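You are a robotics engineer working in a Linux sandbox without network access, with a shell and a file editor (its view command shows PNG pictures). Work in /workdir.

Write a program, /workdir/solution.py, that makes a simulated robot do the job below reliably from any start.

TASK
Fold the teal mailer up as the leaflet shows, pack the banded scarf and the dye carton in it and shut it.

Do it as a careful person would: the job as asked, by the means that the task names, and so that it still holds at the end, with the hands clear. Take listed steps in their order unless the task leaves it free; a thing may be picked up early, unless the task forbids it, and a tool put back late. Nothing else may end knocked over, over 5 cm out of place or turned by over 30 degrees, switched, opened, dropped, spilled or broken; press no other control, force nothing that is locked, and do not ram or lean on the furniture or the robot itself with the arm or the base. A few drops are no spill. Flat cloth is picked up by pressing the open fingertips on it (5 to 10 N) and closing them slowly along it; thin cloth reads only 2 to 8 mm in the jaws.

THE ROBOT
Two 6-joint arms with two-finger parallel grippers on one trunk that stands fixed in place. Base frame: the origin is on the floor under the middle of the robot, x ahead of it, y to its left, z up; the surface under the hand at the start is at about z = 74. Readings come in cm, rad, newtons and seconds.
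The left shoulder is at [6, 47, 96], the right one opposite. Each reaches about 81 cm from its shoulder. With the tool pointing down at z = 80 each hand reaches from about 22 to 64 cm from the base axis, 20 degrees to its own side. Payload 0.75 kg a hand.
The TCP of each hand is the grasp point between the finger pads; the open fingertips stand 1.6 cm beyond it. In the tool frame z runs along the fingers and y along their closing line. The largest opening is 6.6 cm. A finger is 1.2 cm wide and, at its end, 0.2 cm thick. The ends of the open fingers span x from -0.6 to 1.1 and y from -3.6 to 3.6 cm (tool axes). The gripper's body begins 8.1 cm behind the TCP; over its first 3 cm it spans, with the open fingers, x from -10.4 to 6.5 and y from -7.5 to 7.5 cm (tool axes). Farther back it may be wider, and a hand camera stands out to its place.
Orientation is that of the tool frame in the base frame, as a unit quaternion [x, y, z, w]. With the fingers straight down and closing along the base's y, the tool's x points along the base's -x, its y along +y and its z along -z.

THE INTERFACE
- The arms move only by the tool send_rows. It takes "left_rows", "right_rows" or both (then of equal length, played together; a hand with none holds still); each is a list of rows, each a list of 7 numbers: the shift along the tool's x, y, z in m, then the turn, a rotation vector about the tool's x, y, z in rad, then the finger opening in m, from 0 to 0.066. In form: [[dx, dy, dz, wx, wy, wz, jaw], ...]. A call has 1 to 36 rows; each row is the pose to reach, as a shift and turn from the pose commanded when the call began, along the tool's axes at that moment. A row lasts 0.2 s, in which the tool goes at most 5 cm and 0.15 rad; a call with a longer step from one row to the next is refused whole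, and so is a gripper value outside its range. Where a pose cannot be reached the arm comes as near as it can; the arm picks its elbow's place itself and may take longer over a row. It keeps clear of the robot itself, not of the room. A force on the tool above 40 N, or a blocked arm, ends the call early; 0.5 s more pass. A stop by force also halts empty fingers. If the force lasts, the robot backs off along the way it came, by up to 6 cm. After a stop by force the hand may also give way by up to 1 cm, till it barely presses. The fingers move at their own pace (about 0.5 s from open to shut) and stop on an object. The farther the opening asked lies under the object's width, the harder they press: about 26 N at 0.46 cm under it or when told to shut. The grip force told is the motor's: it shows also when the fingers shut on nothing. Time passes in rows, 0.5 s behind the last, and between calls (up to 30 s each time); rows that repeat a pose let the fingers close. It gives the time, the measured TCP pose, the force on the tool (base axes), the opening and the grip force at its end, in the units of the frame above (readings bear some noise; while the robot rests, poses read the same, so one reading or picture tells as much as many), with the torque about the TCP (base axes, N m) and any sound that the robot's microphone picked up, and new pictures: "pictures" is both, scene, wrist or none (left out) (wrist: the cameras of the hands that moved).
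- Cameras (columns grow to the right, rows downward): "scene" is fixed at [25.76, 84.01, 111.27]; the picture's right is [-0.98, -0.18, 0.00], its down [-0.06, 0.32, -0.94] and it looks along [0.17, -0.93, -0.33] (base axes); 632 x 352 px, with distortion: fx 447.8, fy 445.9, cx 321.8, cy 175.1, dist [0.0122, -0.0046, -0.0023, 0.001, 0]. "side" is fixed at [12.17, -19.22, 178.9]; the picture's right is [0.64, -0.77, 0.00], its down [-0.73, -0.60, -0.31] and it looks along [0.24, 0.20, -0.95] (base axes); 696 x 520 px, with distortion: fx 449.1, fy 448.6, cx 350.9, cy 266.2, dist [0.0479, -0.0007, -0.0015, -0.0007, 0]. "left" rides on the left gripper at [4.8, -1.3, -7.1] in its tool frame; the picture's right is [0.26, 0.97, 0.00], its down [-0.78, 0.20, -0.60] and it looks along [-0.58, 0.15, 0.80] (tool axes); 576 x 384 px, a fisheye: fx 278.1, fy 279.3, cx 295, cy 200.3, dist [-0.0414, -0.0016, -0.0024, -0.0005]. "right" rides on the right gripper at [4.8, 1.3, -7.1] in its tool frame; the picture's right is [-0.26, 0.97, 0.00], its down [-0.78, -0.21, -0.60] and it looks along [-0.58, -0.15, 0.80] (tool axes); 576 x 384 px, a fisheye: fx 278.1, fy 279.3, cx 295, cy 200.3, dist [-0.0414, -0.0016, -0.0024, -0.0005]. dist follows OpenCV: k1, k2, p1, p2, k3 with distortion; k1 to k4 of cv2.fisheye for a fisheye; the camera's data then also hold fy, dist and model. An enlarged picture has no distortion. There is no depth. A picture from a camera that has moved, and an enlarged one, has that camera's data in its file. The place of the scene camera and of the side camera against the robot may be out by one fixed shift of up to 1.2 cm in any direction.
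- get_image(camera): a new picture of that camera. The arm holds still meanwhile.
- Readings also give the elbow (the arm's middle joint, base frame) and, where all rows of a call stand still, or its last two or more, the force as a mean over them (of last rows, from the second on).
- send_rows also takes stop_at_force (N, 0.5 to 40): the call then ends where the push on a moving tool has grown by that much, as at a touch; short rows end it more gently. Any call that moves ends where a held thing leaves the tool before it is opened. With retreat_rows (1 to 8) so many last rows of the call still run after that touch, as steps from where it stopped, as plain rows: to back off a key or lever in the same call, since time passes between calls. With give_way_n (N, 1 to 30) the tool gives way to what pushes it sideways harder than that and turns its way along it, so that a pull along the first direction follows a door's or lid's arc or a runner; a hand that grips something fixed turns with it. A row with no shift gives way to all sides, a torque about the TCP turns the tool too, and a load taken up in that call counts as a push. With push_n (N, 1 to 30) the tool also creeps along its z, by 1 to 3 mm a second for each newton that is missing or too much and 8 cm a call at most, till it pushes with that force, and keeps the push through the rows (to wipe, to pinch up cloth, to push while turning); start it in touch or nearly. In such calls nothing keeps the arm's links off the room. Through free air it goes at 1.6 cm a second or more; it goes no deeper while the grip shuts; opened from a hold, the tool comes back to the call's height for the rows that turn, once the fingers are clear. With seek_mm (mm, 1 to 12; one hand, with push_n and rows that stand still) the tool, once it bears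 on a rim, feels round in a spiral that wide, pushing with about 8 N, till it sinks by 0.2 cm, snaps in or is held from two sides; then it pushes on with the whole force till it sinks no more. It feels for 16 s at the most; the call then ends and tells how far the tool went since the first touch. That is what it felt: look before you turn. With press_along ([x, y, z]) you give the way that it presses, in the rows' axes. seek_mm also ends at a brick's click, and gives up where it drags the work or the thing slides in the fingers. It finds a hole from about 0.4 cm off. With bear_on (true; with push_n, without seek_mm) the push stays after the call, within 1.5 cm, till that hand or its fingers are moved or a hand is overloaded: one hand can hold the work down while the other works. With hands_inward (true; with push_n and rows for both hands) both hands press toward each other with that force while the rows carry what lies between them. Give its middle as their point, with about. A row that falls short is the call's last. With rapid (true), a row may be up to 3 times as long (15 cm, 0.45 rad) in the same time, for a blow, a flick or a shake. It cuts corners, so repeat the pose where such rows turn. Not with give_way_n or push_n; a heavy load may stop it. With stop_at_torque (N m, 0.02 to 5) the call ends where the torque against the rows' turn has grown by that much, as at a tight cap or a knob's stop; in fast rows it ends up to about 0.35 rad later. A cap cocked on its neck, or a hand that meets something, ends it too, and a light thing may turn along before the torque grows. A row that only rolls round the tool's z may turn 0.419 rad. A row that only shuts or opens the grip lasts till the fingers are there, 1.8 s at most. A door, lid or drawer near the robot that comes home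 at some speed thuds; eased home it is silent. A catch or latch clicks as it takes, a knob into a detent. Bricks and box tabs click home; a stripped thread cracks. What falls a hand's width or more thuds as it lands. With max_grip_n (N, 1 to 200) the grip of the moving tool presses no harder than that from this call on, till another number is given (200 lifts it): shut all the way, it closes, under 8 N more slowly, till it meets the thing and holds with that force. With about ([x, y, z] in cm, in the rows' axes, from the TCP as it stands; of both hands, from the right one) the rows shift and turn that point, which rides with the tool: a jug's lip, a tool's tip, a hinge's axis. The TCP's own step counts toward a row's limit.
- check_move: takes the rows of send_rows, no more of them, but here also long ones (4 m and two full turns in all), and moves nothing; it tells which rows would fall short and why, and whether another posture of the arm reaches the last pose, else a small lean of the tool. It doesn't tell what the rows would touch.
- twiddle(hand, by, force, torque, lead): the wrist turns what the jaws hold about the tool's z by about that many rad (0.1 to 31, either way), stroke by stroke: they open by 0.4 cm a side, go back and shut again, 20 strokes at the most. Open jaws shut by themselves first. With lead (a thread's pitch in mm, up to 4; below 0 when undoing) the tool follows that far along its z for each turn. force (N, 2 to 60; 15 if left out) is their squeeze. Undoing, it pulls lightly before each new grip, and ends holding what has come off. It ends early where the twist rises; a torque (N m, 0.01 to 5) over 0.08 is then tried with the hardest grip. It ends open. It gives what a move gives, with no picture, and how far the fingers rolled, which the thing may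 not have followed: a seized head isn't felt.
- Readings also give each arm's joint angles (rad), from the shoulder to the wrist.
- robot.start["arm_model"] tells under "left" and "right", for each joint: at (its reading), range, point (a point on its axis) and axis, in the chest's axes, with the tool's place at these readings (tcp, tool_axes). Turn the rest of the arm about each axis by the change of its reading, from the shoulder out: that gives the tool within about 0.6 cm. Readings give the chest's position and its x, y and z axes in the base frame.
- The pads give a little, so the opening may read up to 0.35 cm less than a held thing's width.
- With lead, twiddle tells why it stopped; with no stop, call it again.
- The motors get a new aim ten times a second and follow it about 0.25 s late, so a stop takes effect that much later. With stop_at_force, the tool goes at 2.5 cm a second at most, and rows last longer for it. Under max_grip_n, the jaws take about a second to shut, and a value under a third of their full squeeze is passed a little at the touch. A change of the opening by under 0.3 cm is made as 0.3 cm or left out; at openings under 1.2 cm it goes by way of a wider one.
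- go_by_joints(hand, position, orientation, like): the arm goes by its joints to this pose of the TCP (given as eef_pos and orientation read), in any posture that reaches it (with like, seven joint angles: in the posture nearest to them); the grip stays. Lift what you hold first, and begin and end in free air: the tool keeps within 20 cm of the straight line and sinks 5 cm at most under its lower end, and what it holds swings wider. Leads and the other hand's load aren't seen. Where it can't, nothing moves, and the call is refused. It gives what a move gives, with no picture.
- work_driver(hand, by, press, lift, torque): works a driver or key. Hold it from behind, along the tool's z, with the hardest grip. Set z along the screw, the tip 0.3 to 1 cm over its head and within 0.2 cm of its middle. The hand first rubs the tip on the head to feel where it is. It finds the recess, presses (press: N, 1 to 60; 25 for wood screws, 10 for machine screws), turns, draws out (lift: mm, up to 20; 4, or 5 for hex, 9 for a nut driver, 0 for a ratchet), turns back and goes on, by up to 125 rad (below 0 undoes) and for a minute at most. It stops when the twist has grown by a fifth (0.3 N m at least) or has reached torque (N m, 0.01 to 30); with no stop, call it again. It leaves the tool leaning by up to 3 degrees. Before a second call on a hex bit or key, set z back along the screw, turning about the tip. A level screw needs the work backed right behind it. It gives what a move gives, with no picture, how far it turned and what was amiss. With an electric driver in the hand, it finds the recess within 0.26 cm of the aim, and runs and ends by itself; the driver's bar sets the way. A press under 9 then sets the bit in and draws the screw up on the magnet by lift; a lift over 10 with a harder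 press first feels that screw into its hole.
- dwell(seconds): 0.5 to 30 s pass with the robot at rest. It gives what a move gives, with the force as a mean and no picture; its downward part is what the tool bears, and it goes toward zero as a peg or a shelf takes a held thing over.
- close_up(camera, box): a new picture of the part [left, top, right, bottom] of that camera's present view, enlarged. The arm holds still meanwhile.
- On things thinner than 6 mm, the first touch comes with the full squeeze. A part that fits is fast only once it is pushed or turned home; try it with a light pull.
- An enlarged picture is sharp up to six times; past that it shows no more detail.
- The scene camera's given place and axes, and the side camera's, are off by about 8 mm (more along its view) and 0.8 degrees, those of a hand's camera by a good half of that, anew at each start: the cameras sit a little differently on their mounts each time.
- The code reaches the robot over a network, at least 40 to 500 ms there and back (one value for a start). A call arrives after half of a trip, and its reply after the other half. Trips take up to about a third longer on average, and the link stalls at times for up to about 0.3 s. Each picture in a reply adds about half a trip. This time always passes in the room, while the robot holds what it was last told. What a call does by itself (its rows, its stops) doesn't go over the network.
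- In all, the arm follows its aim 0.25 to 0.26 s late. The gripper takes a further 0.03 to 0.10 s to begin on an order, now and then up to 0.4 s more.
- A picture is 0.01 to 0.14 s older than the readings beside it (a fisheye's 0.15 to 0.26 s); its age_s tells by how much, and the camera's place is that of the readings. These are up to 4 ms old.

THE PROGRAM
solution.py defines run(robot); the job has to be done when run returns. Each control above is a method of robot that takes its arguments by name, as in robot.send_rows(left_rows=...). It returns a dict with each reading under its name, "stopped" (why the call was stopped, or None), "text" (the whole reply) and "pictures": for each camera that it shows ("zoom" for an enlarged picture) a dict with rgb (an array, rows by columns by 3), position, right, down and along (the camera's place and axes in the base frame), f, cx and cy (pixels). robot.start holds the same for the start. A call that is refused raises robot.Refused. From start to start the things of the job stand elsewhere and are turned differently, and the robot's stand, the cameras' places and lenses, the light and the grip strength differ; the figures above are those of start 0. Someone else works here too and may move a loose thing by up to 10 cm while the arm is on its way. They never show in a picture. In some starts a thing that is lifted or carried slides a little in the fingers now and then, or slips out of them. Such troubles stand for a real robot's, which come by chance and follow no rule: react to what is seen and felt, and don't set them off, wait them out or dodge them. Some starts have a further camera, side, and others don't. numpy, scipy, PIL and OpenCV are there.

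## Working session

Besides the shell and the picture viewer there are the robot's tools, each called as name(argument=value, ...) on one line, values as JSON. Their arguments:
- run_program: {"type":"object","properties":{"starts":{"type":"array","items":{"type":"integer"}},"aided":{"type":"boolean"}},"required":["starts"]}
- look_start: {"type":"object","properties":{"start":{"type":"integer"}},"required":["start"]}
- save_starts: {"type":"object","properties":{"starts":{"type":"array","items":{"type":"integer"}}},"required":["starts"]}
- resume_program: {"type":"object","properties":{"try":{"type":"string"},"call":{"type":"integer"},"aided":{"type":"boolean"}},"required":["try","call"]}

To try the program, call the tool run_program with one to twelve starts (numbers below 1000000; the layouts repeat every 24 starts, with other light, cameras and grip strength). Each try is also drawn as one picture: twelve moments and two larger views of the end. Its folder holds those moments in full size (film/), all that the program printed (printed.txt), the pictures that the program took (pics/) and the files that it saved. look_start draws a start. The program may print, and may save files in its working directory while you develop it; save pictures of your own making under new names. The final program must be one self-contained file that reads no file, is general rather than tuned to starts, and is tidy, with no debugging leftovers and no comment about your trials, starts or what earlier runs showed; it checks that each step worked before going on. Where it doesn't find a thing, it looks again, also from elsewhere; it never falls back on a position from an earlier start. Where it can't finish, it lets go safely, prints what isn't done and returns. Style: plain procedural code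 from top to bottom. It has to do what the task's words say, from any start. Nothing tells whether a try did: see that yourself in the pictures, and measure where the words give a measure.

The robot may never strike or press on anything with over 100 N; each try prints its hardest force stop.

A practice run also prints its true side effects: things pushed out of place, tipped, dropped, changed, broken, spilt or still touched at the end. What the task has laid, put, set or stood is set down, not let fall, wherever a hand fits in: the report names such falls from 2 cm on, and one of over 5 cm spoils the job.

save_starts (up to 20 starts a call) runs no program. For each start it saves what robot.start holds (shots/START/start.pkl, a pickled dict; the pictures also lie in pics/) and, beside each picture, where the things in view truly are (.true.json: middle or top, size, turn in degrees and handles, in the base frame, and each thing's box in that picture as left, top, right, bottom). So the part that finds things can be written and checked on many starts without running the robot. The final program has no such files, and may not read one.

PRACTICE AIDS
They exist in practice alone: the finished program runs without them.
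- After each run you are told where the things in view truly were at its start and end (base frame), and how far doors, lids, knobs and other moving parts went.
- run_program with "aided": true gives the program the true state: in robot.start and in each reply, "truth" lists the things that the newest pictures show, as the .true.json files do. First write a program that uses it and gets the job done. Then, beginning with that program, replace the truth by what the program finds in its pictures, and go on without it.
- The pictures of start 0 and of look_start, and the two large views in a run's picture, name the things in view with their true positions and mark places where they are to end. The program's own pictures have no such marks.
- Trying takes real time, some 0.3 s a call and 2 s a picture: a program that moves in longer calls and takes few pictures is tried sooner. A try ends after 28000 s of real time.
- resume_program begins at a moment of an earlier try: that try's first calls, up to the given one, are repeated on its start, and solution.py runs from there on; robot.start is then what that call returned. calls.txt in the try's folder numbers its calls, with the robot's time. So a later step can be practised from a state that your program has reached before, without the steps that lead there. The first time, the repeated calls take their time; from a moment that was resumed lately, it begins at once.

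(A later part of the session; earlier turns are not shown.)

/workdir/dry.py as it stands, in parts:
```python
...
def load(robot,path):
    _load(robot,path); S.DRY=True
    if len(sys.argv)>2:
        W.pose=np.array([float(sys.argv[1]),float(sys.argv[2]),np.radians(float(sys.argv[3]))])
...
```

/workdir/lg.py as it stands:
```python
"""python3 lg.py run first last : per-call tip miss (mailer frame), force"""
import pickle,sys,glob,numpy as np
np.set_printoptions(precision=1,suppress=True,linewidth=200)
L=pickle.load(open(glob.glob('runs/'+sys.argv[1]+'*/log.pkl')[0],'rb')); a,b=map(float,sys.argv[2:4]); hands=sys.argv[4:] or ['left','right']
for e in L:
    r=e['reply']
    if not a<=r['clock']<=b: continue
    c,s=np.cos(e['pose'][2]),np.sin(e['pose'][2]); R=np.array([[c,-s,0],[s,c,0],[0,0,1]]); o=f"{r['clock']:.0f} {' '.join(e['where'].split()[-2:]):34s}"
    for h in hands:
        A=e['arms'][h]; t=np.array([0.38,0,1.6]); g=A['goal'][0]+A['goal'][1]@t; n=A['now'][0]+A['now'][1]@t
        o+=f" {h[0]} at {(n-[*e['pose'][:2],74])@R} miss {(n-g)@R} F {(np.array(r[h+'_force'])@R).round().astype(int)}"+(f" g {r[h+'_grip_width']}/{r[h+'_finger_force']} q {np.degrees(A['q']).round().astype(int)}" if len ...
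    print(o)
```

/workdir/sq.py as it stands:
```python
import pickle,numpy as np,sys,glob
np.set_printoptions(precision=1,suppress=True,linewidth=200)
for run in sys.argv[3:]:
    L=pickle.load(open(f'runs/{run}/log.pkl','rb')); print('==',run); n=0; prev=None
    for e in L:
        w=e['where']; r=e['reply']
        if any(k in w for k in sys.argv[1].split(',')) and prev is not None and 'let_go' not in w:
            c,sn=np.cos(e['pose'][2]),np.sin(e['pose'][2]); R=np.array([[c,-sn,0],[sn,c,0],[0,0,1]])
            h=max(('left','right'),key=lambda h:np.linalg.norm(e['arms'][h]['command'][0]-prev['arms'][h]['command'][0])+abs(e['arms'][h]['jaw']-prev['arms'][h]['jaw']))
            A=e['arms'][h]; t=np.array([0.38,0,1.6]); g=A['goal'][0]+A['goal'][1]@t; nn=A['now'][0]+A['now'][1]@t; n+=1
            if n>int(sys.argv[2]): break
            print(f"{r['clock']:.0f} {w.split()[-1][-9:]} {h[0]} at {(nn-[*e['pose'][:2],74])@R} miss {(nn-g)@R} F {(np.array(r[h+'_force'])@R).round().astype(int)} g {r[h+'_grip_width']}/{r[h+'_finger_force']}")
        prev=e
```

```bash
cd /workdir; python3 sq.py "squeeze_side" 30 073_start26 073_start28 073_start30 073_start31 073_start34 | cut -c1-110; grep -h click runs/073_start{26,28,30,31,34}/log.txt
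```

```text
== 073_start26
620 side:1090 r at [ 7.7 -0.6  2.8] miss [0.  0.2 0.3] F [ 9 -4  6] g 3.76/3.2
624 side:1092 r at [ 9.1 -0.5  2.2] miss [0.1 0.3 0.1] F [-14  11  -3] g 0.84/18.8
625 side:1093 r at [ 9.  -0.5  2.2] miss [0.  0.3 0.1] F [-13  11  -4] g 0.84/19.2
628 side:1094 r at [ 9.1 -0.6  0.8] miss [ 0.1  0.2 -0.1] F [-4  3 14] g 0.89/11.0
629 side:1095 r at [ 9.3 -1.1  1.4] miss [ 0.3 -0.3 -0.1] F [-6  4 -7] g 2.48/0.1
630 side:1098 r at [ 9.  -0.8  8.4] miss [ 0.  -0.  -0.1] F [ 0 -2 -6] g 2.48/0.1
631 side:1099 r at [ 8.9 -0.7 13.9] miss [-0.1  0.1 -0.1] F [ 1  0 -6] g 2.48/0.1
770 side:1090 l at [-7.5 -0.8  2.4] miss [ 0.1 -0.  -0.1] F [-8 -5  4] g 3.81/0.6
773 side:1092 l at [-8.9 -0.8  2.3] miss [ 0.1 -0.   0.2] F [ 7  3 -4] g 1.0/9.6
774 side:1093 l at [-9.  -0.8  2.3] miss [0.  0.  0.2] F [ 4  2 -6] g 0.86/13.0
776 side:1094 l at [-9.  -0.7  1. ] miss [0.  0.1 0.1] F [-1 -1 17] g 0.88/12.5
778 side:1095 l at [-9.4 -0.9  1.3] miss [-0.4 -0.1 -0.2] F [-1  0 -6] g 2.47/0.2
779 side:1098 l at [-9.1 -0.6  8.2] miss [-0.1  0.2 -0.3] F [ 0  1 -7] g 2.47/0.0
780 side:1099 l at [-9.2 -0.7 13.7] miss [-0.2  0.1 -0.3] F [ 1  0 -6] g 2.47/0.0
== 073_start28
721 side:1090 r at [ 7.7 -0.7  2.7] miss [0.  0.1 0.1] F [11 -5  5] g 3.9/0.6
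724 side:1092 r at [ 8.8 -0.6  2.5] miss [-0.2  0.2  0.4] F [-15   9  -2] g 1.12/11.5
726 side:1093 r at [ 9.1 -0.6  2.4] miss [0.1 0.2 0.3] F [-16  11   0] g 0.86/12.9
728 side:1094 r at [ 9.  -0.5  1.3] miss [0.  0.3 0.4] F [-4  3 18] g 0.91/13.6
729 side:1095 r at [ 9.6 -0.9  0.8] miss [ 0.6 -0.1 -0.7] F [ 1 -1 -7] g 2.5/0.1
730 side:1098 r at [ 9.2 -0.8  8.1] miss [ 0.2  0.1 -0.4] F [ 2  0 -6] g 2.5/0.0
732 side:1099 r at [ 9.1 -0.6 13.8] miss [ 0.1  0.2 -0.2] F [ 0  0 -6] g 2.5/0.0
869 side:1090 l at [-7.8 -0.7  2.5] miss [-0.1  0.1 -0. ] F [-11  -4   6] g 3.62/2.7
872 side:1092 l at [-9.1 -0.7  2.3] miss [-0.1  0.1  0.2] F [ 7  4 -1] g 0.84/21.9
873 side:1093 l at [-9.1 -0.7  2.4] miss [-0.1  0.1  0.3] F [ 6  3 -4] g 0.84/21.4
875 side:1094 l at [-9.1 -0.7  1. ] miss [-0.1  0.1  0.1] F [-5 -2 18] g 0.9/12.2
877 side:1095 l at [-9.4 -0.8  1.2] miss [-0.4  0.  -0.3] F [ 3  1 -7] g 2.5/0.1
878 side:1098 l at [-9.2 -0.5  8.3] miss [-0.2  0.3 -0.2] F [-1 -1 -7] g 2.5/0.0
879 side:1099 l at [-9.1 -0.5 13.8] miss [-0.1  0.3 -0.2] F [ 0  0 -7] g 2.5/0.0
== 073_start30
694 side:1090 r at [ 7.7 -0.7  2.5] miss [ 0.   0.1 -0.1] F [12 -7  5] g 3.52/1.2
697 side:1092 r at [ 9.  -0.6  2. ] miss [-0.   0.2 -0.1] F [-16  10  -6] g 0.84/22.2
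698 side:1093 r at [ 9.  -0.6  2. ] miss [-0.   0.2 -0.1] F [-14   8  -7] g 0.84/22.1
701 side:1094 r at [ 8.9 -0.6  1.9] miss [-0.1  0.2  1. ] F [ 2 -3 30] g 0.84/22.2
702 side:1095 r at [ 9.4 -0.9  1.1] miss [ 0.4 -0.1 -0.4] F [-6  4 -5] g 2.56/0.0
704 side:1098 r at [ 8.9 -0.9  8.2] miss [-0.1 -0.1 -0.3] F [ 2 -1 -7] g 2.56/0.1
704 side:1099 r at [ 9.  -0.9 13.9] miss [ 0.  -0.1 -0.1] F [ 1 -1 -6] g 2.56/0.0
851 side:1090 l at [-7.7 -0.8  2.4] miss [-0.  -0.1 -0.2] F [-9 -4  3] g 3.76/0.1
854 side:1092 l at [-9.  -0.8  2. ] miss [-0.  -0.  -0.1] F [12  6 -7] g 0.84/18.3
856 side:1093 l at [-9.  -0.8  2. ] miss [-0.  -0.  -0.1] F [12  4 -6] g 0.84/18.3
858 side:1094 l at [-9.  -0.8  1.5] miss [-0.   0.   0.6] F [-3 -2 28] g 0.84/19.1
859 side:1095 l at [-9.7 -1.2  0.8] miss [-0.7 -0.4 -0.7] F [-1  0 -7] g 2.48/1.0
861 side:1098 l at [-9.  -0.9  8.1] miss [ 0.  -0.1 -0.4] F [-1 -1 -6] g 2.48/0.1
862 side:1099 l at [-9.  -0.9 13.6] miss [ 0.  -0.1 -0.4] F [ 1  0 -8] g 2.48/0.1
== 073_start31
713 side:1090 r at [ 7.7 -0.6  2.7] miss [0.1 0.2 0.1] F [13 -8  4] g 3.68/1.2
717 side:1092 r at [ 9.1 -0.6  1.9] miss [ 0.1  0.2 -0.2] F [-13   9  -7] g 0.85/17.4
718 side:1093 r at [ 9.1 -0.6  1.9] miss [ 0.1  0.2 -0.2] F [-11   7  -8] g 0.85/17.1
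721 side:1094 r at [ 9.1 -0.6  1.7] miss [0.1 0.2 0.8] F [11 -6 26] g 0.85/17.5
722 side:1095 r at [ 9.6 -1.   0.8] miss [ 0.6 -0.2 -0.7] F [ 1 -2 -8] g 2.46/0.1
724 side:1098 r at [ 9.3 -0.5  8.1] miss [ 0.3  0.3 -0.4] F [ 1 -1 -7] g 2.46/0.1
725 side:1099 r at [ 9.2 -0.6 13.8] miss [ 0.2  0.2 -0.2] F [ 1 -1 -6] g 2.46/0.0
876 side:1090 l at [-7.8 -0.6  2.4] miss [-0.2  0.1 -0.2] F [-12  -4   6] g 3.7/2.4
880 side:1092 l at [-9.1 -0.6  2.2] miss [-0.1  0.2  0.1] F [ 1  1 -2] g 0.85/20.4
881 side:1093 l at [-9.2 -0.7  2.1] miss [-0.2  0.1  0. ] F [ 6  3 -3] g 0.85/21.0
884 side:1094 l at [-9.2 -0.6  0.9] miss [-0.2  0.2  0. ] F [-5 -2 18] g 0.9/12.5
886 side:1095 l at [-9.4 -0.9  1. ] miss [-0.4 -0.1 -0.5] F [ 4  2 -7] g 2.48/0.1
887 side:1098 l at [-9.  -0.7  8.1] miss [-0.   0.1 -0.4] F [-1  0 -6] g 2.48/0.0
888 side:1099 l at [-9.2 -0.6 14.1] miss [-0.2  0.2  0.1] F [-1 -1 -6] g 2.48/0.0
== 073_start34
677 side:1090 r at [ 7.7 -0.7  2.3] miss [ 0.1  0.1 -0.3] F [ 9 -6  5] g 3.89/0.4
680 side:1092 r at [ 9.1 -0.5  2. ] miss [ 0.1  0.3 -0.1] F [-11   8  -6] g 0.84/20.0
682 side:1093 r at [ 9.  -0.6  2.1] miss [ 0.   0.2 -0. ] F [-10   7  -6] g 0.85/14.0
684 side:1094 r at [ 9.  -0.5  0.9] miss [-0.   0.3 -0. ] F [ 0  1 18] g 0.91/12.0
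685 side:1095 r at [ 9.3 -0.8  0.9] miss [ 0.3 -0.  -0.6] F [-9  5 -7] g 2.51/0.0
687 side:1098 r at [ 8.8 -0.7  8. ] miss [-0.2  0.1 -0.5] F [ 0 -1 -6] g 2.51/0.0
688 side:1099 r at [ 8.8 -0.7 13.5] miss [-0.2  0.1 -0.5] F [ 1  0 -6] g 2.51/0.0
1024 side:1090 l at [-7.6 -0.7  2.6] miss [0.1 0.  0. ] F [-9 -5  5] g 3.79/0.8
1027 side:1092 l at [-9.  -0.7  2.3] miss [0.  0.1 0.2] F [11  6 -5] g 0.85/22.5
1029 side:1093 l at [-9.  -0.7  2.3] miss [0.  0.1 0.2] F [ 7  4 -6] g 0.83/23.1
1031 side:1094 l at [-9.  -0.7  1.1] miss [0.  0.1 0.2] F [ 1  0 19] g 0.9/12.0
1033 side:1095 l at [-9.3 -1.   1.3] miss [-0.3 -0.2 -0.2] F [ 6  2 -8] g 2.49/0.1
1034 side:1098 l at [-8.9 -0.7  8.3] miss [ 0.1  0.1 -0.2] F [-1  0 -8] g 2.49/0.0
1035 side:1099 l at [-8.8 -0.7 14. ] miss [ 0.2  0.1 -0. ] F [-1  0 -6] g 2.49/0.0
[628]   TEXT fold_sides/latch_side/squeeze_side heard: click, click
[776]   TEXT fold_sides/latch_side/squeeze_side heard: click, click
[728]   TEXT fold_sides/latch_side/squeeze_side heard: click, click
[875]   TEXT fold_sides/latch_side/squeeze_side heard: click, click
[701]   TEXT fold_sides/latch_side/squeeze_side heard: click, click
[858]   TEXT fold_sides/latch_side/squeeze_side heard: click, click
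[722]   TEXT fold_sides/latch_side/squeeze_side heard: click, click
[884]   TEXT fold_sides/latch_side/squeeze_side heard: click, click
[684]   TEXT fold_sides/latch_side/squeeze_side heard: click, click
[1031]   TEXT fold_sides/latch_side/squeeze_side heard: click, click
```

```bash
cd /workdir; python3 lg.py 073_start31 978 1012 | cut -c1-170;  python3 lg.py 073_start31 1088 1116 | cut -c1-170; grep -n " 906\.\| 90[4-7]\." runs/073_start31/calls.txt; grep " 59[5-9]\." runs/073_start25/calls.txt
```

```text
978 pack:1495 put_thing:1462           l at [-9.  -1.9  6.6] miss [-0.2 -0.1 -0.4] F [-3 -1 18] r at [26.1 -3.5  4.8] miss [ 0.1 -0.   0. ] F [-7 10 -6]
983 pack:1495 put_thing:1463           l at [-9.  -1.9  6.6] miss [-0.2 -0.1 -0.4] F [-3 -1 18] r at [ 1.8 -3.   8.4] miss [ 0.1 -0.  -0.2] F [13 -9  0]
984 put_thing:1464 pictures:514        l at [-9.  -1.9  6.6] miss [-0.2 -0.1 -0.4] F [-3  0 17] r at [ 1.7 -3.   8.5] miss [-0.   0.  -0.1] F [14 -9  0]
989 pack:1495 put_thing:1469           l at [-9.4 -2.5  5.2] miss [-0.7 -0.7 -1.8] F [0 1 3] r at [1.9 0.9 1.8] miss [-0.1  0.8  0.8] F [ 5 -2  9]
992 pack:1495 put_thing:1470           l at [-9.5 -2.5  5.1] miss [-0.7 -0.7 -1.9] F [0 1 3] r at [1.9 1.  1.8] miss [-0.2  0.8  0.8] F [ 5 -5  1]
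995 pack:1495 put_thing:1471           l at [-9.5 -2.6  5.1] miss [-0.7 -0.8 -1.9] F [-1  0  4] r at [ 2.2 -3.   9. ] miss [ 0.2  0.  -0.3] F [-14  11  -2]
999 put_thing:1472 fly:297             l at [-9.5 -2.6  5. ] miss [-0.7 -0.8 -2. ] F [-1  0  3] r at [16.1 -4.1 15.9] miss [ 0.1 -0.1 -0.1] F [-11   8  -2]
1001 pack:1496 let_go:848               l at [-8.9 -2.   7.6] miss [-0.1 -0.3 -0.4] F [ 1  2 -6] r at [16.2 -4.1 15.8] miss [ 0.2 -0.1 -0.2] F [-10   9  -2]
1002 pack:1496 let_go:849               l at [-8.8 -2.  15.9] miss [ 0.  -0.2 -0.1] F [ 1 -2 -6] r at [16.2 -4.2 15.8] miss [ 0.2 -0.2 -0.2] F [-9  7 -2]
1009 look:803 fly:297                   l at [-18.  -1.  18.] miss [0. 0. 0.] F [-1 -1 -6] r at [18.1 -0.9 18.3] miss [0.1 0.1 0.3] F [-2  0 -6]
1010 look:804 pictures:514              l at [-18.   -0.9  18.1] miss [0.  0.1 0.1] F [ 2  4 -4] r at [18.1 -0.9 18.3] miss [0.1 0.1 0.3] F [ 0  0 -6]
1089 pack:1495 put_thing:1463           l at [-9.  -2.1  6.2] miss [-0.3 -0.2 -0.8] F [-4  0 17] r at [ 1.8 -2.9  8.7] miss [0.1 0.1 0.2] F [ 15 -10   2]
1090 put_thing:1464 pictures:514        l at [-9.  -2.1  6.2] miss [-0.3 -0.2 -0.8] F [-4 -1 17] r at [ 1.8 -2.9  8.5] miss [0.1 0.1 0. ] F [ 15 -10   1]
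1095 pack:1495 put_thing:1469           l at [-9.4 -2.6  5.1] miss [-0.6 -0.7 -1.9] F [0 1 3] r at [0.7 1.1 6.9] miss [-1.2  1.   4.1] F [10 -9 26]
1097 pack:1495 put_thing:1470           l at [-9.4 -2.7  5. ] miss [-0.6 -0.9 -2. ] F [0 1 3] r at [0.6 0.9 6.7] miss [-1.3  0.8  3.9] F [ 10 -11  24]
1100 pack:1495 put_thing:1471           l at [-9.4 -2.8  4.9] miss [-0.7 -0.9 -2.1] F [-1 -1  3] r at [ 1.9 -2.9  9.1] miss [ 0.1  0.1 -0.1] F [-14  10  -4]
1104 put_thing:1472 fly:297             l at [-9.4 -2.8  4.9] miss [-0.6 -1.  -2.1] F [ 0 -1  2] r at [15.9 -4.  16. ] miss [-0.1 -0.  -0. ] F [-11   9  -2]
1106 pack:1496 let_go:848               l at [-8.9 -2.1  7.8] miss [-0.2 -0.3 -0.2] F [ 1 -1 -6] r at [16.  -4.1 15.9] miss [-0.  -0.1 -0.1] F [-9  8 -3]
1107 pack:1496 let_go:849               l at [-8.7 -2.  16. ] miss [ 0.1 -0.2  0. ] F [-1 -1 -6] r at [16.  -4.1 15.9] miss [ 0.  -0.1 -0.1] F [-10   8  -3]
1114 look:803 fly:297                   l at [-18.   -0.9  18.1] miss [0.  0.1 0.1] F [ 0  1 -7] r at [17.9 -0.9 18.4] miss [-0.1  0.1  0.4] F [-3  3 -6]
1115 look:804 pictures:514              l at [-18.   -0.9  18.1] miss [0.  0.1 0.1] F [ 0  2 -6] r at [18.  -0.8 18.4] miss [-0.   0.2  0.4] F [-4  4 -3]
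309:309 904.9 s send_rows
310:310 905.9 s send_rows
205 596.4 s send_rows
206 597.4 s send_rows
```

```bash
cd /workdir; python3 lg.py 073_start28 1250 1292 | cut -c1-170;  python3 lg.py 073_start28 1402 1445 | cut -c1-170; sed -n '/STATE fold_ears/,/STATE fold_sides/p' runs/073_start34/log.txt | cut -c1-140
```

```text
1253 hold:834 fly:297                   l at [-18.1  -0.8  18. ] miss [-0.1 -0.   0. ] F [ 4  5 -1] r at [ 9.  -1.5  9. ] miss [-0.1  0.1  0. ] F [-1  3  4]
1255 hold_side_wall:844 hold:835        l at [-18.1  -0.7  18. ] miss [-0.1  0.   0. ] F [ 4  5 -1] r at [ 9.1 -1.5  7.5] miss [-0.   0.1 -0. ] F [0 1 4]
1257 hold_side_wall:844 hold:836        l at [-18.1  -0.7  18.1] miss [-0.1  0.   0.1] F [ 4  4 -1] r at [ 9.6 -2.   5.3] miss [ 0.5 -0.4 -1.7] F [-1  1  4]
1258 look:803 fly:297                   l at [-17.9  -0.9  18.1] miss [0.1 0.1 0.1] F [ 6  9 -1] r at [ 9.6 -2.1  5.3] miss [ 0.5 -0.5 -1.7] F [1 1 2]
1258 look:804 pictures:514              l at [-17.9  -0.9  18. ] miss [0.1 0.1 0. ] F [6 9 0] r at [ 9.6 -2.1  5.3] miss [ 0.5 -0.5 -1.7] F [ 1 -1  4]
1260 fold_tuck:1153 fly:297             l at [-4.8  6.  25.1] miss [-0.2  0.1  0.1] F [-8 -9 -3] r at [ 9.8 -2.3  5.2] miss [ 0.6 -0.5 -1.8] F [ 1 -1  3]
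1262 shut_box:1586 fold_tuck:1154       l at [-3.   5.7 21.2] miss [-0.  -0.  -0.1] F [0 2 5] r at [ 9.8 -2.4  5.1] miss [ 0.6 -0.5 -1.9] F [ 1 -1  3]
1263 shut_box:1586 fold_tuck:1155       l at [-3.   5.7 21. ] miss [-0.  -0.  -0.3] F [-7 -6  1] r at [ 9.8 -2.4  5.1] miss [ 0.6 -0.5 -1.9] F [ 1 -1  3]
1267 shut_box:1586 fold_tuck:1156       l at [-2.9  3.4 17.3] miss [ 0.1 -0.1  0.1] F [-5 -3  7] r at [ 9.8 -2.4  5.1] miss [ 0.6 -0.5 -1.9] F [ 1 -2  2]
1277 fold_tuck:1157 wait:822            l at [-2.8  3.5 17.4] miss [ 0.2 -0.   0.2] F [-3 -1  5] r at [ 9.9 -2.5  4.9] miss [ 0.7 -0.6 -2.1] F [1 0 3]
1279 shut_box:1586 fold_tuck:1158       l at [-2.8  2.2 19.5] miss [0.2 0.2 0.6] F [ 1 -1  1] r at [ 9.9 -2.5  4.9] miss [ 0.7 -0.6 -2.1] F [ 1 -1  2]
1280 shut_box:1586 fold_tuck:1159       l at [-2.8  2.2 19.6] miss [0.2 0.2 0.6] F [ 2  1 -5] r at [ 9.9 -2.5  4.9] miss [ 0.7 -0.6 -2.1] F [ 1 -1  2]
1281 shut_box:1586 fold_tuck:1160       l at [-4.5 -1.2 20.9] miss [0.2 0.1 0.4] F [ 9  4 -5] r at [ 9.9 -2.5  4.9] miss [ 0.7 -0.6 -2.1] F [ 0 -1  3]
1283 fold_tuck:1161 fly:297             l at [-16.1  -4.1  22.2] miss [-0.1 -0.1  0.2] F [8 7 0] r at [ 9.9 -2.5  4.9] miss [ 0.7 -0.6 -2.1] F [ 1 -1  2]
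1284 fold_tuck:1162 let_go:848          l at [-16.2  -4.1  22.1] miss [-0.2 -0.1  0.1] F [8 5 0] r at [ 9.3 -2.   7.7] miss [ 0.1 -0.2 -0.3] F [-2  3 -6]
1286 fold_tuck:1162 let_go:849          l at [-16.2  -4.1  22.1] miss [-0.2 -0.1  0.1] F [7 4 0] r at [ 9.  -1.8 16.2] miss [-0.2  0.1  0.2] F [ 0 -1 -7]
1405 hold:834 fly:297                   l at [-18.  -1.  18.] miss [0.  0.1 0. ] F [-3 -2  2] r at [ 9.2 -1.7  8.9] miss [ 0.1 -0.1 -0.1] F [0 3 4]
1406 hold_side_wall:844 hold:835        l at [-18.  -1.  18.] miss [0.  0.1 0. ] F [-2 -3  1] r at [ 9.3 -1.8  7.2] miss [ 0.2 -0.2 -0.3] F [ 5 -4  5]
1408 hold_side_wall:844 hold:836        l at [-18.  -1.  18.] miss [0.1 0.1 0. ] F [-1 -3  1] r at [ 9.6 -1.9  5.4] miss [ 0.5 -0.3 -1.6] F [0 0 3]
1409 look:803 fly:297                   l at [-18.  -1.  18.] miss [-0. -0. -0.] F [-5 -7 -2] r at [ 9.6 -2.   5.3] miss [ 0.5 -0.4 -1.7] F [ 0 -2  4]
1410 look:804 pictures:514              l at [-18.  -1.  18.] miss [-0. -0. -0.] F [-5 -8 -2] r at [ 9.6 -2.   5.3] miss [ 0.5 -0.4 -1.7] F [ 1 -1  5]
1412 shut_lid:1178 fly:297              l at [-3.3  5.5 23.5] miss [-0.3  0.1 -0.1] F [-11 -10  -5] r at [ 9.6 -2.   5.3] miss [ 0.5 -0.4 -1.7] F [ 2 -1  3]
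1413 shut_box:1587 shut_lid:1179        l at [-3.   5.4 19.9] miss [ 0.  -0.1 -0.3] F [1 3 4] r at [ 9.7 -2.   5.2] miss [ 0.5 -0.4 -1.8] F [ 1 -2  3]
1421 shut_box:1587 shut_lid:1180        l at [-2.7 -2.6  8.5] miss [ 0.3 -0.1  0.3] F [2 0 7] r at [ 9.7 -2.1  5.1] miss [ 0.6 -0.4 -1.9] F [ 0 -2  3]
1422 shut_box:1587 shut_lid:1180        l at [-2.7 -2.6  8.1] miss [ 0.3 -0.1  0.3] F [2 0 6] r at [ 9.7 -2.1  5.1] miss [ 0.6 -0.4 -1.9] F [ 2 -1  4]
1426 shut_box:1587 shut_lid:1183        l at [-3.1 -5.3  5.8] miss [-0.1 -0.  -0.3] F [-8 -4 16] r at [ 9.7 -2.1  5.1] miss [ 0.6 -0.4 -1.9] F [ 1 -2  3]
1436 shut_lid:1184 wait:822             l at [-3.1 -5.3  5.9] miss [-0.1 -0.  -0.3] F [-1 -2 18] r at [ 9.7 -2.1  4.9] miss [ 0.6 -0.5 -2.1] F [ 0 -2  2]
1437 shut_lid:1185 let_go:848           l at [-3.1 -5.2  6.8] miss [-0.1  0.1 -0.3] F [ 0  0 -7] r at [ 9.7 -2.1  4.9] miss [ 0.6 -0.5 -2.1] F [ 0 -2  3]
1438 shut_lid:1185 let_go:849           l at [-3.1 -5.1 13.9] miss [-0.1  0.2 -0.2] F [ 0 -1 -7] r at [ 9.7 -2.1  4.9] miss [ 0.6 -0.5 -2.1] F [ 1 -2  2]
1440 shut_lid:1186 let_go:848           l at [-3.1 -5.1 14.1] miss [-0.1  0.2 -0. ] F [ 0 -1 -7] r at [ 9.2 -1.7  7.9] miss [ 0.1 -0.  -0.1] F [-4  6 -8]
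1441 shut_lid:1186 let_go:849           l at [-3.  -5.1 14.1] miss [0.  0.2 0. ] F [ 1  1 -6] r at [ 9.  -1.7 16.3] miss [-0.1 -0.   0.3] F [ 1 -1 -6]
[549] STATE fold_ears real 1000
[564] fold_sides/lift_side/look_while_held (36.7,13.4,-88) 
[611] fold_sides (36.9,13.1,-87) front=88 ro=31 rt=5 ri=23
[611] slide (36.9,13.1,-87) > (36.5,6.0,-90) goal (36.5,6.0,-90)
[640] fold_sides/stage (36.6,6.1,-90) 
[655] fold_sides/latch_side/look_while_held (36.8,6.0,-90) front=91
[673]   TEXT fold_sides/latch_side/roll_side stopped in row 9 (right hand): the held thing left the tool; the commanded pose is now the meas
[684]   TEXT fold_sides/latch_side/squeeze_side heard: click, click
[705] fold_sides (36.8,5.9,-89) back=90 ro=90 rt=90 ri=90 rfe=90 rbe=90
[705] slide (36.8,5.9,-89) > (36.5,6.0,-80) goal (36.5,6.0,-80)
[734] fold_sides/stage (36.5,6.1,-79) 
[750] fold_sides/lift_side/look_while_held (36.5,6.2,-80) 
[798] fold_sides (36.6,6.1,-80) lo=0 lt=0 li=-2
[814] fold_sides/lift_side/look_while_held (36.6,6.2,-80) 
[861] fold_sides (36.7,6.3,-80) lo=0 lt=1 li=-2
[877] fold_sides/lift_side/look_while_held (36.8,6.3,-80) 
[924] fold_sides (36.9,6.4,-80) lo=0 lt=2 li=-2
[940] fold_sides/lift_side/look_while_held (36.8,6.5,-80) 
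[988] fold_sides (37.0,6.5,-80) lo=33 lt=7 li=20
[1004] fold_sides/latch_side/look_while_held (37.1,6.7,-80) 
[1031]   TEXT fold_sides/latch_side/squeeze_side heard: click, click
[1052] fold_sides (37.1,6.7,-80) lo=90 lt=90 li=90 lfe=90 lbe=90
[1052] STATE fold_sides real 1762
```

```bash
cd /workdir; python3 lg.py 073_start34 750 790 left| cut -c1-150;  python3 lg.py 073_start34 941 975 left| cut -c1-150; echo; python3 lg.py 073_start31 788 822 left | cut -c1-150
```

```text
750 look:804 pictures:514              l at [-18.1  -0.9  18. ] miss [-0.1  0.1  0. ] F [ 7  7 -1] g 6.38/0.1 q [ 39   0 115   4  59 -44]
754 lift_edge:876 fly:297              l at [-19.8  -0.5   2.9] miss [ 0.1  0.  -0.1] F [3 1 5] g 6.09/0.0 q [  38   18  127    5   32 -133]
755 loosen_side:1030 lift_edge:878     l at [-19.9  -0.5   1.1] miss [ 0.   0.1 -0. ] F [3 0 5] g 6.09/0.1 q [  38   21  127    5   28 -133]
760 loosen_side:1030 lift_edge:879     l at [-19.1  -0.5   0.4] miss [ 0.1  0.1 -0.1] F [-13  -1   4] g 6.08/6.1 q [  39   23  126    5   28 -133]
762 loosen_side:1030 lift_edge:880     l at [-19.1  -0.5   1.6] miss [-0.   0.1 -0.2] F [-11   1  -8] g 6.01/3.9 q [  39   20  126    5   30 -132]
765 lift_side:1105 loosen_side:1031    l at [-16.4  -0.9   5.9] miss [ 0.  -0.4 -0.5] F [ 7  6 -6] g 5.88/0.1 q [  37   13  129   25   28 -151]
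767 lift_side:1105 loosen_side:1033    l at [-20.3  -0.7   4.2] miss [ 0.1 -0.2  0.2] F [1 1 4] g 5.88/0.1 q [  30   12  136   38   24 -171]
768 lift_side:1106 raise_side:1043     l at [-23.   -0.9   3.2] miss [ 0.3 -0.1  0.1] F [ 5  5 -3] g 0.0/25.7 q [  27   12  139   39   23 -171]
770 lift_side:1106 raise_side:1044     l at [-22.9  -0.9   0.6] miss [-0.  -0.1 -0. ] F [-4 -4  5] g 0.0/25.8 q [  28   18  138   43   19 -173]
775 lift_side:1106 raise_side:1045     l at [-14.7  -0.7   9.4] miss [0.1 0.1 0.1] F [ 0  0 -8] g 0.0/25.6 q [  38    8  126   23   32 -147]
778 lift_side:1106 raise_side:1048     l at [-10.9  -0.8  10.3] miss [0.1 0.2 0.3] F [-8 -5  1] g 5.49/0.0 q [  42   12  119   20   35 -140]
782 lift_side:1106 raise_side:1049     l at [-21.5  -0.8  10.9] miss [0.1 0.2 0.2] F [  1   0 -10] g 5.49/0.1 q [  28   -1  135   25   36 -158]
785 lift_side:1107 fly:297             l at [-17.9  -1.   18. ] miss [ 0.1 -0.  -0. ] F [-8 -6 -1] g 6.38/0.0 q [ 40  -1 116   5  58 -44]
786 lift_side:1108 free_front_wall:864 l at [-17.9  -1.   17.9] miss [ 0.1 -0.  -0.1] F [-8 -5 -3] g 6.38/0.1 q [ 40  -1 116   4  58 -43]
788 lift_side:1108 free_front_wall:865 l at [-17.9  -1.   18. ] miss [ 0.1  0.  -0. ] F [-7 -5 -2] g 6.38/0.0 q [ 40  -1 116   4  58 -43]
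944 lift_edge:876 fly:297              l at [-20.2  -0.7   3.2] miss [-0.4 -0.2  0.1] F [2 1 5] g 6.08/0.1 q [  37   17  127    5   33 -135]
945 loosen_side:1030 lift_edge:878     l at [-20.   -0.5   1.3] miss [-0.1  0.   0. ] F [2 1 5] g 6.08/0.0 q [  37   21  127    5   29 -135]
950 loosen_side:1030 lift_edge:879     l at [-19.2  -0.5   0.3] miss [ 0.  -0.  -0.3] F [-13  -4   4] g 6.22/5.0 q [  38   23  125    6   29 -134]
952 loosen_side:1030 lift_edge:880     l at [-18.9  -0.3   1.9] miss [ 0.2  0.3 -0.1] F [-8  2 -7] g 6.19/3.9 q [  38   20  125    5   30 -134]
955 lift_side:1105 loosen_side:1031    l at [-17.   -0.6   5.8] miss [-0.5 -0.1 -0.6] F [ 1  4 -6] g 6.12/1.1 q [  35   13  128   24   29 -153]
957 lift_side:1105 loosen_side:1033    l at [-20.6  -0.4   3.9] miss [-0.2  0.1 -0.1] F [2 1 5] g 6.08/0.1 q [  29   13  135   37   24 -171]
958 lift_side:1106 raise_side:1043     l at [-23.2  -0.7   2.9] miss [-0.   0.1 -0.1] F [ 5  5 -4] g 0.0/25.5 q [  25   13  138   38   23 -172]
960 lift_side:1106 raise_side:1044     l at [-23.   -0.9   0.4] miss [-0.1 -0.1 -0.2] F [-6 -5  6] g 0.0/25.8 q [  27   19  137   42   20 -173]
965 lift_side:1106 raise_side:1045     l at [-14.9  -0.7   9.3] miss [-0.1  0.1 -0.1] F [-2  1 -8] g 0.0/25.8 q [  37    9  126   24   33 -150]
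968 lift_side:1106 raise_side:1048     l at [-11.   -0.9  10.1] miss [0.  0.1 0. ] F [-9 -6  2] g 5.46/0.0 q [  41   12  119   20   35 -141]
972 lift_side:1106 raise_side:1049     l at [-21.7  -1.   10.7] miss [0.  0.1 0.1] F [ 1 -1 -9] g 5.47/0.0 q [  27    0  135   26   36 -160]

788 look:804 pictures:514              l at [-18.1  -1.1  18.2] miss [-0.1 -0.1  0.2] F [2 3 0] g 6.51/0.0 q [ 41   0 115   3  58 -37]
792 lift_edge:876 fly:297              l at [-19.9  -0.2   3.2] miss [0.  0.3 0.5] F [2 1 4] g 5.91/0.2 q [  39   17  126    3   31 -125]
794 loosen_side:1030 lift_edge:878     l at [-19.9  -0.4   0.8] miss [0.  0.2 0. ] F [1 2 5] g 5.91/0.0 q [  39   21  127    5   27 -127]
798 loosen_side:1030 lift_edge:879     l at [-19.3  -0.4   0.2] miss [-0.1  0.1  0. ] F [-17  -2   7] g 6.07/5.1 q [  40   23  125    3   27 -126]
800 loosen_side:1030 lift_edge:880     l at [-19.3  -0.4   1. ] miss [-0.2  0.1 -0.5] F [-13   1  -8] g 6.1/6.0 q [  40   22  125    3   28 -125]
804 lift_side:1105 loosen_side:1031    l at [-16.9  -0.4   6.1] miss [-0.4  0.1 -0.3] F [2 5 1] g 5.96/1.9 q [  37   13  129   23   27 -144]
806 lift_side:1105 loosen_side:1033    l at [-20.6  -0.5   3.9] miss [-0.2  0.1 -0.1] F [2 2 4] g 5.91/0.1 q [  31   13  136   38   22 -165]
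807 lift_side:1106 raise_side:1043     l at [-23.2  -0.5   3. ] miss [-0.   0.3 -0.1] F [ 2  5 -1] g 0.0/24.6 q [  28   13  139   39   21 -166]
809 lift_side:1106 raise_side:1044     l at [-23.   -0.7   0.5] miss [-0.2  0.1 -0.1] F [-6 -5  5] g 0.0/25.1 q [  29   18  138   42   17 -166]
814 lift_side:1106 raise_side:1045     l at [-15.   -0.9   9.2] miss [-0.1 -0.  -0.1] F [-3 -1 -8] g 0.0/25.2 q [  39    9  126   21   32 -140]
817 lift_side:1106 raise_side:1048     l at [-11.   -1.1  10. ] miss [-0.1 -0.  -0.1] F [-9 -5  1] g 5.52/0.1 q [  44   12  119   17   34 -132]
821 lift_side:1106 raise_side:1049     l at [-21.7  -1.1  10.6] miss [-0.1 -0.   0. ] F [ 0 -1 -8] g 5.52/0.1 q [  30   -1  136   25   34 -151]
```

```bash
cd /workdir; cat > st1.py <<'E'
import pickle,glob,numpy as np,sys
np.set_printoptions(precision=2,suppress=True,linewidth=200)
for d in sorted(sum([glob.glob(f'runs/{p}_*') for p in sys.argv[1:]],[])):
    try: L=pickle.load(open(d+'/log.pkl','rb'))
    except Exception: continue
    i=1
    while i<len(L)-4:
        w=L[i]['where'].split()
        if w and w[-1].startswith('lift_edge') and 'fly' in L[i-1]['where'] or w and w[-1].startswith('lift_edge') and L[i-1]['where'].split()[-1].startswith('lift_edge') and int(L[i-1]['where'].split()[-1].split(':')[1])>int(w[-1].split(':')[1]):
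            e=L[i]; h=min(('left','right'),key=lambda h:abs(e['arms'][h]['jaw']-6.0)); o=f"{d[5:]:12s} {w[-2][:11]} {h[0]} {e['reply']['clock']:5.0f}"
            for e in L[i:i+4]:
                A=e['arms'][h]; c,s=np.cos(e['pose'][2]),np.sin(e['pose'][2]); R=np.array([[c,-s,0],[s,c,0],[0,0,1]]); t=np.array([0.38,0,1.6])
                m=(A['now'][0]+A['now'][1]@t-A['goal'][0]-A['goal'][1]@t)@R
                o+=f" | x{m[0]*(1 if h=='left' else -1):+.1f} z{m[2]:+.2f} Fz{e['reply'][h+'_force'][2]:+3.0f} g{e['reply'][h+'_finger_force']:4.1f}"
            print(o)
        i+=1
E
python3 st1.py 072 073
```

```text
072_start0   loosen_ear: l   139 | x+0.1 z-0.16 Fz +5 g 0.0 | x-0.0 z-0.02 Fz+10 g 5.9 | x-0.1 z-0.64 Fz -7 g 4.6 | x-0.3 z-0.52 Fz -4 g 3.3
072_start0   loosen_ear: l   214 | x+0.1 z+0.02 Fz +4 g 0.1 | x-0.1 z-0.08 Fz +8 g 4.9 | x-0.2 z-0.46 Fz -8 g 5.3 | x-0.3 z-0.44 Fz -4 g 3.5
072_start0   loosen_side r   638 | x-0.1 z-0.28 Fz +4 g 0.1 | x-0.0 z-0.01 Fz +6 g 5.9 | x+0.1 z-0.27 Fz -7 g 7.0 | x-0.4 z-0.25 Fz -1 g 1.5
072_start15  loosen_ear: l   143 | x-0.1 z-0.11 Fz +4 g 0.1 | x-0.1 z+0.10 Fz +9 g 5.1 | x-0.1 z-0.40 Fz -6 g 3.8 | x-0.4 z-0.54 Fz -4 g 3.3
072_start15  loosen_ear: l   214 | x+0.1 z+0.05 Fz +4 g 0.0 | x+0.1 z+0.12 Fz +7 g 3.7 | x+0.0 z-0.25 Fz -9 g 4.0 | x-0.2 z-0.30 Fz -5 g 2.3
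072_start15  loosen_side r   607 | x-0.1 z-0.08 Fz +5 g 0.1 | x-0.1 z+0.20 Fz +9 g 6.6 | x-0.1 z-0.34 Fz -6 g 6.5 | x-0.4 z-0.19 Fz +0 g 1.9
072_start15  loosen_side l   767 | x-0.0 z-0.01 Fz +5 g 0.1 | x-0.0 z+0.07 Fz+11 g 6.5 | x-0.1 z-0.22 Fz -7 g 5.9 | x-0.2 z-0.07 Fz +2 g 1.9
072_start16  loosen_ear: l   101 | x-0.0 z-0.16 Fz +4 g 0.1 | x+0.0 z+0.04 Fz+10 g 3.9 | x+0.1 z-0.35 Fz -6 g 3.6 | x-0.2 z-0.45 Fz -4 g 2.5
072_start16  loosen_ear: l   169 | x+0.0 z+0.03 Fz +5 g 0.1 | x-0.1 z-0.02 Fz +8 g 5.6 | x-0.0 z-0.17 Fz -9 g 5.9 | x-0.0 z+0.04 Fz -3 g 2.9
072_start16  loosen_side r   554 | x-0.0 z+0.04 Fz +4 g 0.1 | x-0.0 z-0.03 Fz+11 g 7.7 | x-0.1 z-0.57 Fz -6 g 4.8 | x-0.4 z-0.21 Fz +2 g 1.4
072_start16  loosen_side l   733 | x-0.1 z-0.14 Fz +5 g 0.0 | x-0.1 z-0.03 Fz+10 g 6.8 | x-0.2 z-0.42 Fz -8 g 4.4 | x-0.1 z-0.38 Fz -4 g 0.9
072_start20  loosen_ear: l   134 | x-0.2 z-0.18 Fz +4 g 0.0 | x-0.1 z-0.06 Fz +7 g 5.3 | x-0.1 z-0.16 Fz -7 g 3.4 | x+0.4 z-0.26 Fz -7 g 0.1
072_start20  loosen_ear: l   200 | x+0.1 z+0.10 Fz +4 g 0.1 | x+0.1 z-0.02 Fz +7 g 6.6 | x+0.0 z-0.47 Fz -8 g 5.3 | x-0.2 z-0.43 Fz -4 g 4.6
072_start20  loosen_side r   585 | x+0.1 z+0.05 Fz +5 g 0.1 | x-0.1 z-0.06 Fz +6 g 5.7 | x-0.2 z-0.34 Fz -6 g 5.1 | x-0.6 z-0.33 Fz +2 g 2.4
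072_start20  loosen_side l   707 | x-0.1 z+0.02 Fz +5 g 0.1 | x-0.2 z-0.08 Fz +7 g 5.6 | x-0.2 z-0.46 Fz -8 g 6.2 | x-0.5 z-0.41 Fz -5 g 0.6
072_start3   loosen_ear: l   120 | x-0.0 z-0.24 Fz +4 g 0.1 | x-0.1 z-0.07 Fz +8 g 4.9 | x-0.1 z-0.66 Fz -8 g 4.6 | x-0.4 z-0.50 Fz -4 g 2.0
072_start3   loosen_ear: l   189 | x+0.2 z+0.05 Fz +5 g 0.1 | x+0.2 z-0.04 Fz +8 g 5.7 | x+0.2 z-0.43 Fz -8 g 5.7 | x+0.0 z-0.27 Fz -6 g 2.2
072_start3   loosen_side r   574 | x+0.0 z-0.03 Fz +4 g 0.1 | x-0.0 z+0.06 Fz +8 g 6.0 | x-0.0 z-0.52 Fz -8 g 6.1 | x-0.2 z-0.25 Fz -0 g 1.2
072_start7   loosen_ear: l    99 | x+0.2 z-0.05 Fz +5 g 0.1 | x-0.1 z+0.03 Fz +6 g 4.9 | x-0.1 z-0.32 Fz -7 g 3.9 | x-0.3 z-0.34 Fz -5 g 2.3
072_start7   loosen_ear: l   167 | x+0.1 z+0.06 Fz +5 g 0.0 | x-0.1 z-0.05 Fz +7 g 4.9 | x-0.1 z-0.25 Fz -7 g 5.3 | x-0.2 z-0.12 Fz -5 g 2.4
072_start7   loosen_side r   549 | x-0.4 z-0.37 Fz +4 g 0.0 | x-0.0 z+0.04 Fz +7 g 5.8 | x-0.0 z-0.28 Fz -7 g 6.1 | x-0.4 z-0.31 Fz -0 g 1.2
072_start7   loosen_side l   732 | x+0.0 z-0.15 Fz +4 g 0.0 | x-0.2 z-0.05 Fz+10 g 7.1 | x-0.2 z-0.30 Fz -9 g 6.0 | x-0.1 z-0.06 Fz +1 g 1.3
073_start24  loosen_ear: l   120 | x+0.0 z-0.07 Fz +4 g 0.0 | x-0.1 z-0.06 Fz +5 g 5.1 | x-0.1 z-0.56 Fz -8 g 4.4 | x-0.4 z-0.51 Fz -5 g 2.8
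073_start24  loosen_ear: l   189 | x+0.1 z+0.11 Fz +5 g 0.0 | x+0.1 z+0.03 Fz+13 g 6.4 | x+0.0 z-0.37 Fz -9 g 5.0 | x-0.1 z-0.09 Fz -4 g 2.8
073_start25  loosen_ear: l   128 | x+0.1 z+0.00 Fz +4 g 0.0 | x+0.1 z+0.08 Fz +6 g 5.0 | x+0.0 z-0.23 Fz -8 g 4.2 | x-0.2 z-0.23 Fz -4 g 1.8
073_start25  loosen_ear: l   202 | x+0.2 z-0.11 Fz +4 g 0.2 | x+0.0 z+0.03 Fz +7 g 5.1 | x+0.0 z-0.18 Fz -8 g 6.6 | x-0.1 z-0.04 Fz -3 g 2.9
073_start25  loosen_side r   619 | x-0.1 z-0.05 Fz +3 g 0.0 | x-0.0 z+0.30 Fz+14 g 8.2 | x-0.1 z-0.45 Fz -7 g 7.2 | x-0.3 z-0.09 Fz -1 g 1.4
073_start26  loosen_ear: l    93 | x-0.3 z-0.09 Fz +5 g 0.1 | x+0.0 z-0.09 Fz +7 g 4.8 | x-0.0 z-0.57 Fz -6 g 4.5 | x-0.3 z-0.46 Fz -5 g 2.0
073_start26  loosen_ear: l   161 | x+0.2 z+0.04 Fz +5 g 0.1 | x+0.2 z+0.08 Fz +2 g 3.1 | x+0.2 z-0.32 Fz -8 g 4.3 | x+0.2 z-0.15 Fz -6 g 0.1
073_start26  loosen_side r   547 | x-0.0 z+0.20 Fz +4 g 0.0 | x-0.3 z-0.17 Fz +5 g 5.9 | x-0.2 z-0.39 Fz -7 g 4.9 | x-0.6 z-0.26 Fz -1 g 2.0
073_start26  loosen_side l   694 | x+0.0 z+0.02 Fz +5 g 0.1 | x-0.1 z-0.04 Fz+10 g 6.3 | x-0.1 z-0.29 Fz -7 g 5.1 | x-0.2 z-0.11 Fz +2 g 1.5
073_start28  loosen_ear: l   140 | x+0.0 z-0.01 Fz +4 g 0.1 | x+0.1 z-0.06 Fz +3 g 5.1 | x+0.1 z-0.35 Fz -7 g 4.6 | x-0.1 z-0.31 Fz -5 g 2.1
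073_start28  loosen_ear: l   208 | x+0.1 z-0.05 Fz +5 g 0.1 | x+0.2 z-0.03 Fz +8 g 5.1 | x+0.1 z-0.16 Fz -8 g 5.1 | x+0.1 z+0.00 Fz -5 g 2.3
073_start28  loosen_side r   618 | x+0.0 z-0.09 Fz +4 g 0.0 | x-0.1 z+0.00 Fz +7 g 6.7 | x-0.3 z-0.78 Fz -6 g 4.9 | x-0.8 z-0.50 Fz +4 g 2.4
073_start28  loosen_side l   793 | x-0.1 z-0.02 Fz +5 g 0.0 | x-0.2 z-0.05 Fz+10 g 6.9 | x-0.3 z-0.46 Fz -8 g 7.1 | x-0.2 z-0.36 Fz -4 g 1.1
073_start30  loosen_ear: l   119 | x+0.0 z-0.12 Fz +4 g 0.1 | x-0.1 z+0.12 Fz +9 g 6.2 | x-0.2 z-0.39 Fz -7 g 4.8 | x-0.4 z-0.35 Fz -4 g 2.6
073_start30  loosen_ear: l   189 | x+0.1 z+0.06 Fz +4 g 0.1 | x+0.1 z+0.10 Fz +8 g 4.9 | x+0.1 z-0.19 Fz -9 g 4.6 | x-0.1 z-0.09 Fz -5 g 2.7
073_start30  loosen_side r   589 | x+0.0 z-0.16 Fz +4 g 0.1 | x-0.1 z-0.08 Fz +7 g 6.1 | x-0.2 z-0.52 Fz -7 g 5.3 | x-0.5 z-0.30 Fz +1 g 2.0
073_start30  loosen_side l   771 | x+0.0 z-0.05 Fz +4 g 0.0 | x-0.1 z+0.30 Fz+16 g 6.6 | x-0.2 z-0.33 Fz -8 g 4.8 | x-0.3 z-0.49 Fz -4 g 1.4
073_start31  loosen_ear: l   108 | x+0.1 z-0.02 Fz +5 g 0.0 | x-0.0 z-0.11 Fz +6 g 5.0 | x-0.0 z-0.52 Fz -6 g 3.6 | x-0.2 z-0.36 Fz -5 g 1.4
073_start31  loosen_ear: l   183 | x+0.2 z+0.06 Fz +5 g 0.2 | x-0.0 z-0.08 Fz +3 g 5.7 | x-0.1 z-0.35 Fz -7 g 5.8 | x-0.1 z-0.09 Fz -4 g 2.5
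073_start31  loosen_side r   603 | x+0.0 z+0.09 Fz +5 g 0.0 | x-0.1 z+0.40 Fz+13 g 6.1 | x-0.1 z-0.34 Fz -8 g 5.0 | x-0.4 z-0.16 Fz -1 g 1.5
073_start31  loosen_side l   794 | x+0.0 z+0.02 Fz +5 g 0.0 | x-0.1 z+0.02 Fz +7 g 5.1 | x-0.2 z-0.51 Fz -8 g 6.0 | x-0.4 z-0.26 Fz +1 g 1.9
073_start33  loosen_ear: l   144 | x+0.1 z-0.01 Fz +4 g 0.0 | x+0.0 z-0.03 Fz+10 g 5.3 | x-0.0 z-0.27 Fz -7 g 4.1 | x-0.2 z-0.23 Fz -4 g 1.8
073_start33  loosen_ear: l   213 | x+0.2 z+0.06 Fz +4 g 0.0 | x-0.1 z+0.01 Fz +7 g 5.5 | x-0.0 z-0.19 Fz -8 g 5.0 | x-0.1 z-0.05 Fz -5 g 2.3
073_start34  loosen_ear: l    99 | x-0.1 z-0.19 Fz +4 g 0.1 | x+0.1 z-0.07 Fz+10 g 5.6 | x+0.0 z-0.45 Fz -7 g 4.3 | x-0.2 z-0.42 Fz -5 g 1.8
073_start34  loosen_ear: l   168 | x+0.1 z+0.18 Fz +5 g 0.0 | x+0.1 z-0.06 Fz +6 g 4.2 | x+0.0 z-0.19 Fz -8 g 3.3 | x+0.0 z-0.16 Fz -6 g 2.6
073_start34  loosen_side r   570 | x-0.2 z-0.14 Fz +5 g 0.1 | x-0.1 z+0.07 Fz +8 g 5.4 | x-0.2 z-0.35 Fz -6 g 4.9 | x-0.5 z-0.24 Fz -0 g 1.9
073_start34  loosen_side l   755 | x+0.0 z-0.01 Fz +5 g 0.1 | x+0.1 z-0.10 Fz +4 g 6.1 | x-0.0 z-0.17 Fz -8 g 3.9 | x+0.0 z-0.46 Fz -6 g 0.1
073_start34  loosen_side l   819 | x+0.0 z-0.11 Fz +4 g 0.1 | x-0.0 z-0.17 Fz +9 g 8.5 | x+0.0 z-0.21 Fz -7 g 5.9 | x-0.2 z-0.43 Fz -6 g 0.1
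073_start34  loosen_side l   882 | x-0.0 z-0.14 Fz +4 g 0.1 | x-0.2 z-0.16 Fz +4 g 6.5 | x-0.2 z-0.26 Fz -8 g 3.8 | x-0.2 z-0.56 Fz -6 g 0.0
073_start34  loosen_side l   945 | x-0.1 z+0.03 Fz +5 g 0.0 | x+0.0 z-0.31 Fz +4 g 5.0 | x+0.2 z-0.05 Fz -7 g 3.9 | x-0.5 z-0.62 Fz -6 g 1.1
073_start35  loosen_ear: l   120 | x+0.1 z-0.12 Fz +4 g 0.0 | x+0.1 z-0.01 Fz +8 g 4.5 | x+0.1 z-0.28 Fz -8 g 3.6 | x-0.1 z-0.26 Fz -4 g 2.7
073_start35  loosen_ear: l   189 | x+0.1 z+0.02 Fz +5 g 0.0 | x+0.1 z-0.01 Fz+10 g 5.0 | x+0.1 z-0.06 Fz -8 g 3.8 | x+0.0 z-0.03 Fz -6 g 2.3
073_start35  loosen_side r   582 | x-0.2 z-0.29 Fz +4 g 0.1 | x+0.1 z+0.29 Fz +9 g 6.6 | x+0.0 z-0.29 Fz -6 g 5.0 | x-0.4 z-0.33 Fz +1 g 1.6
```

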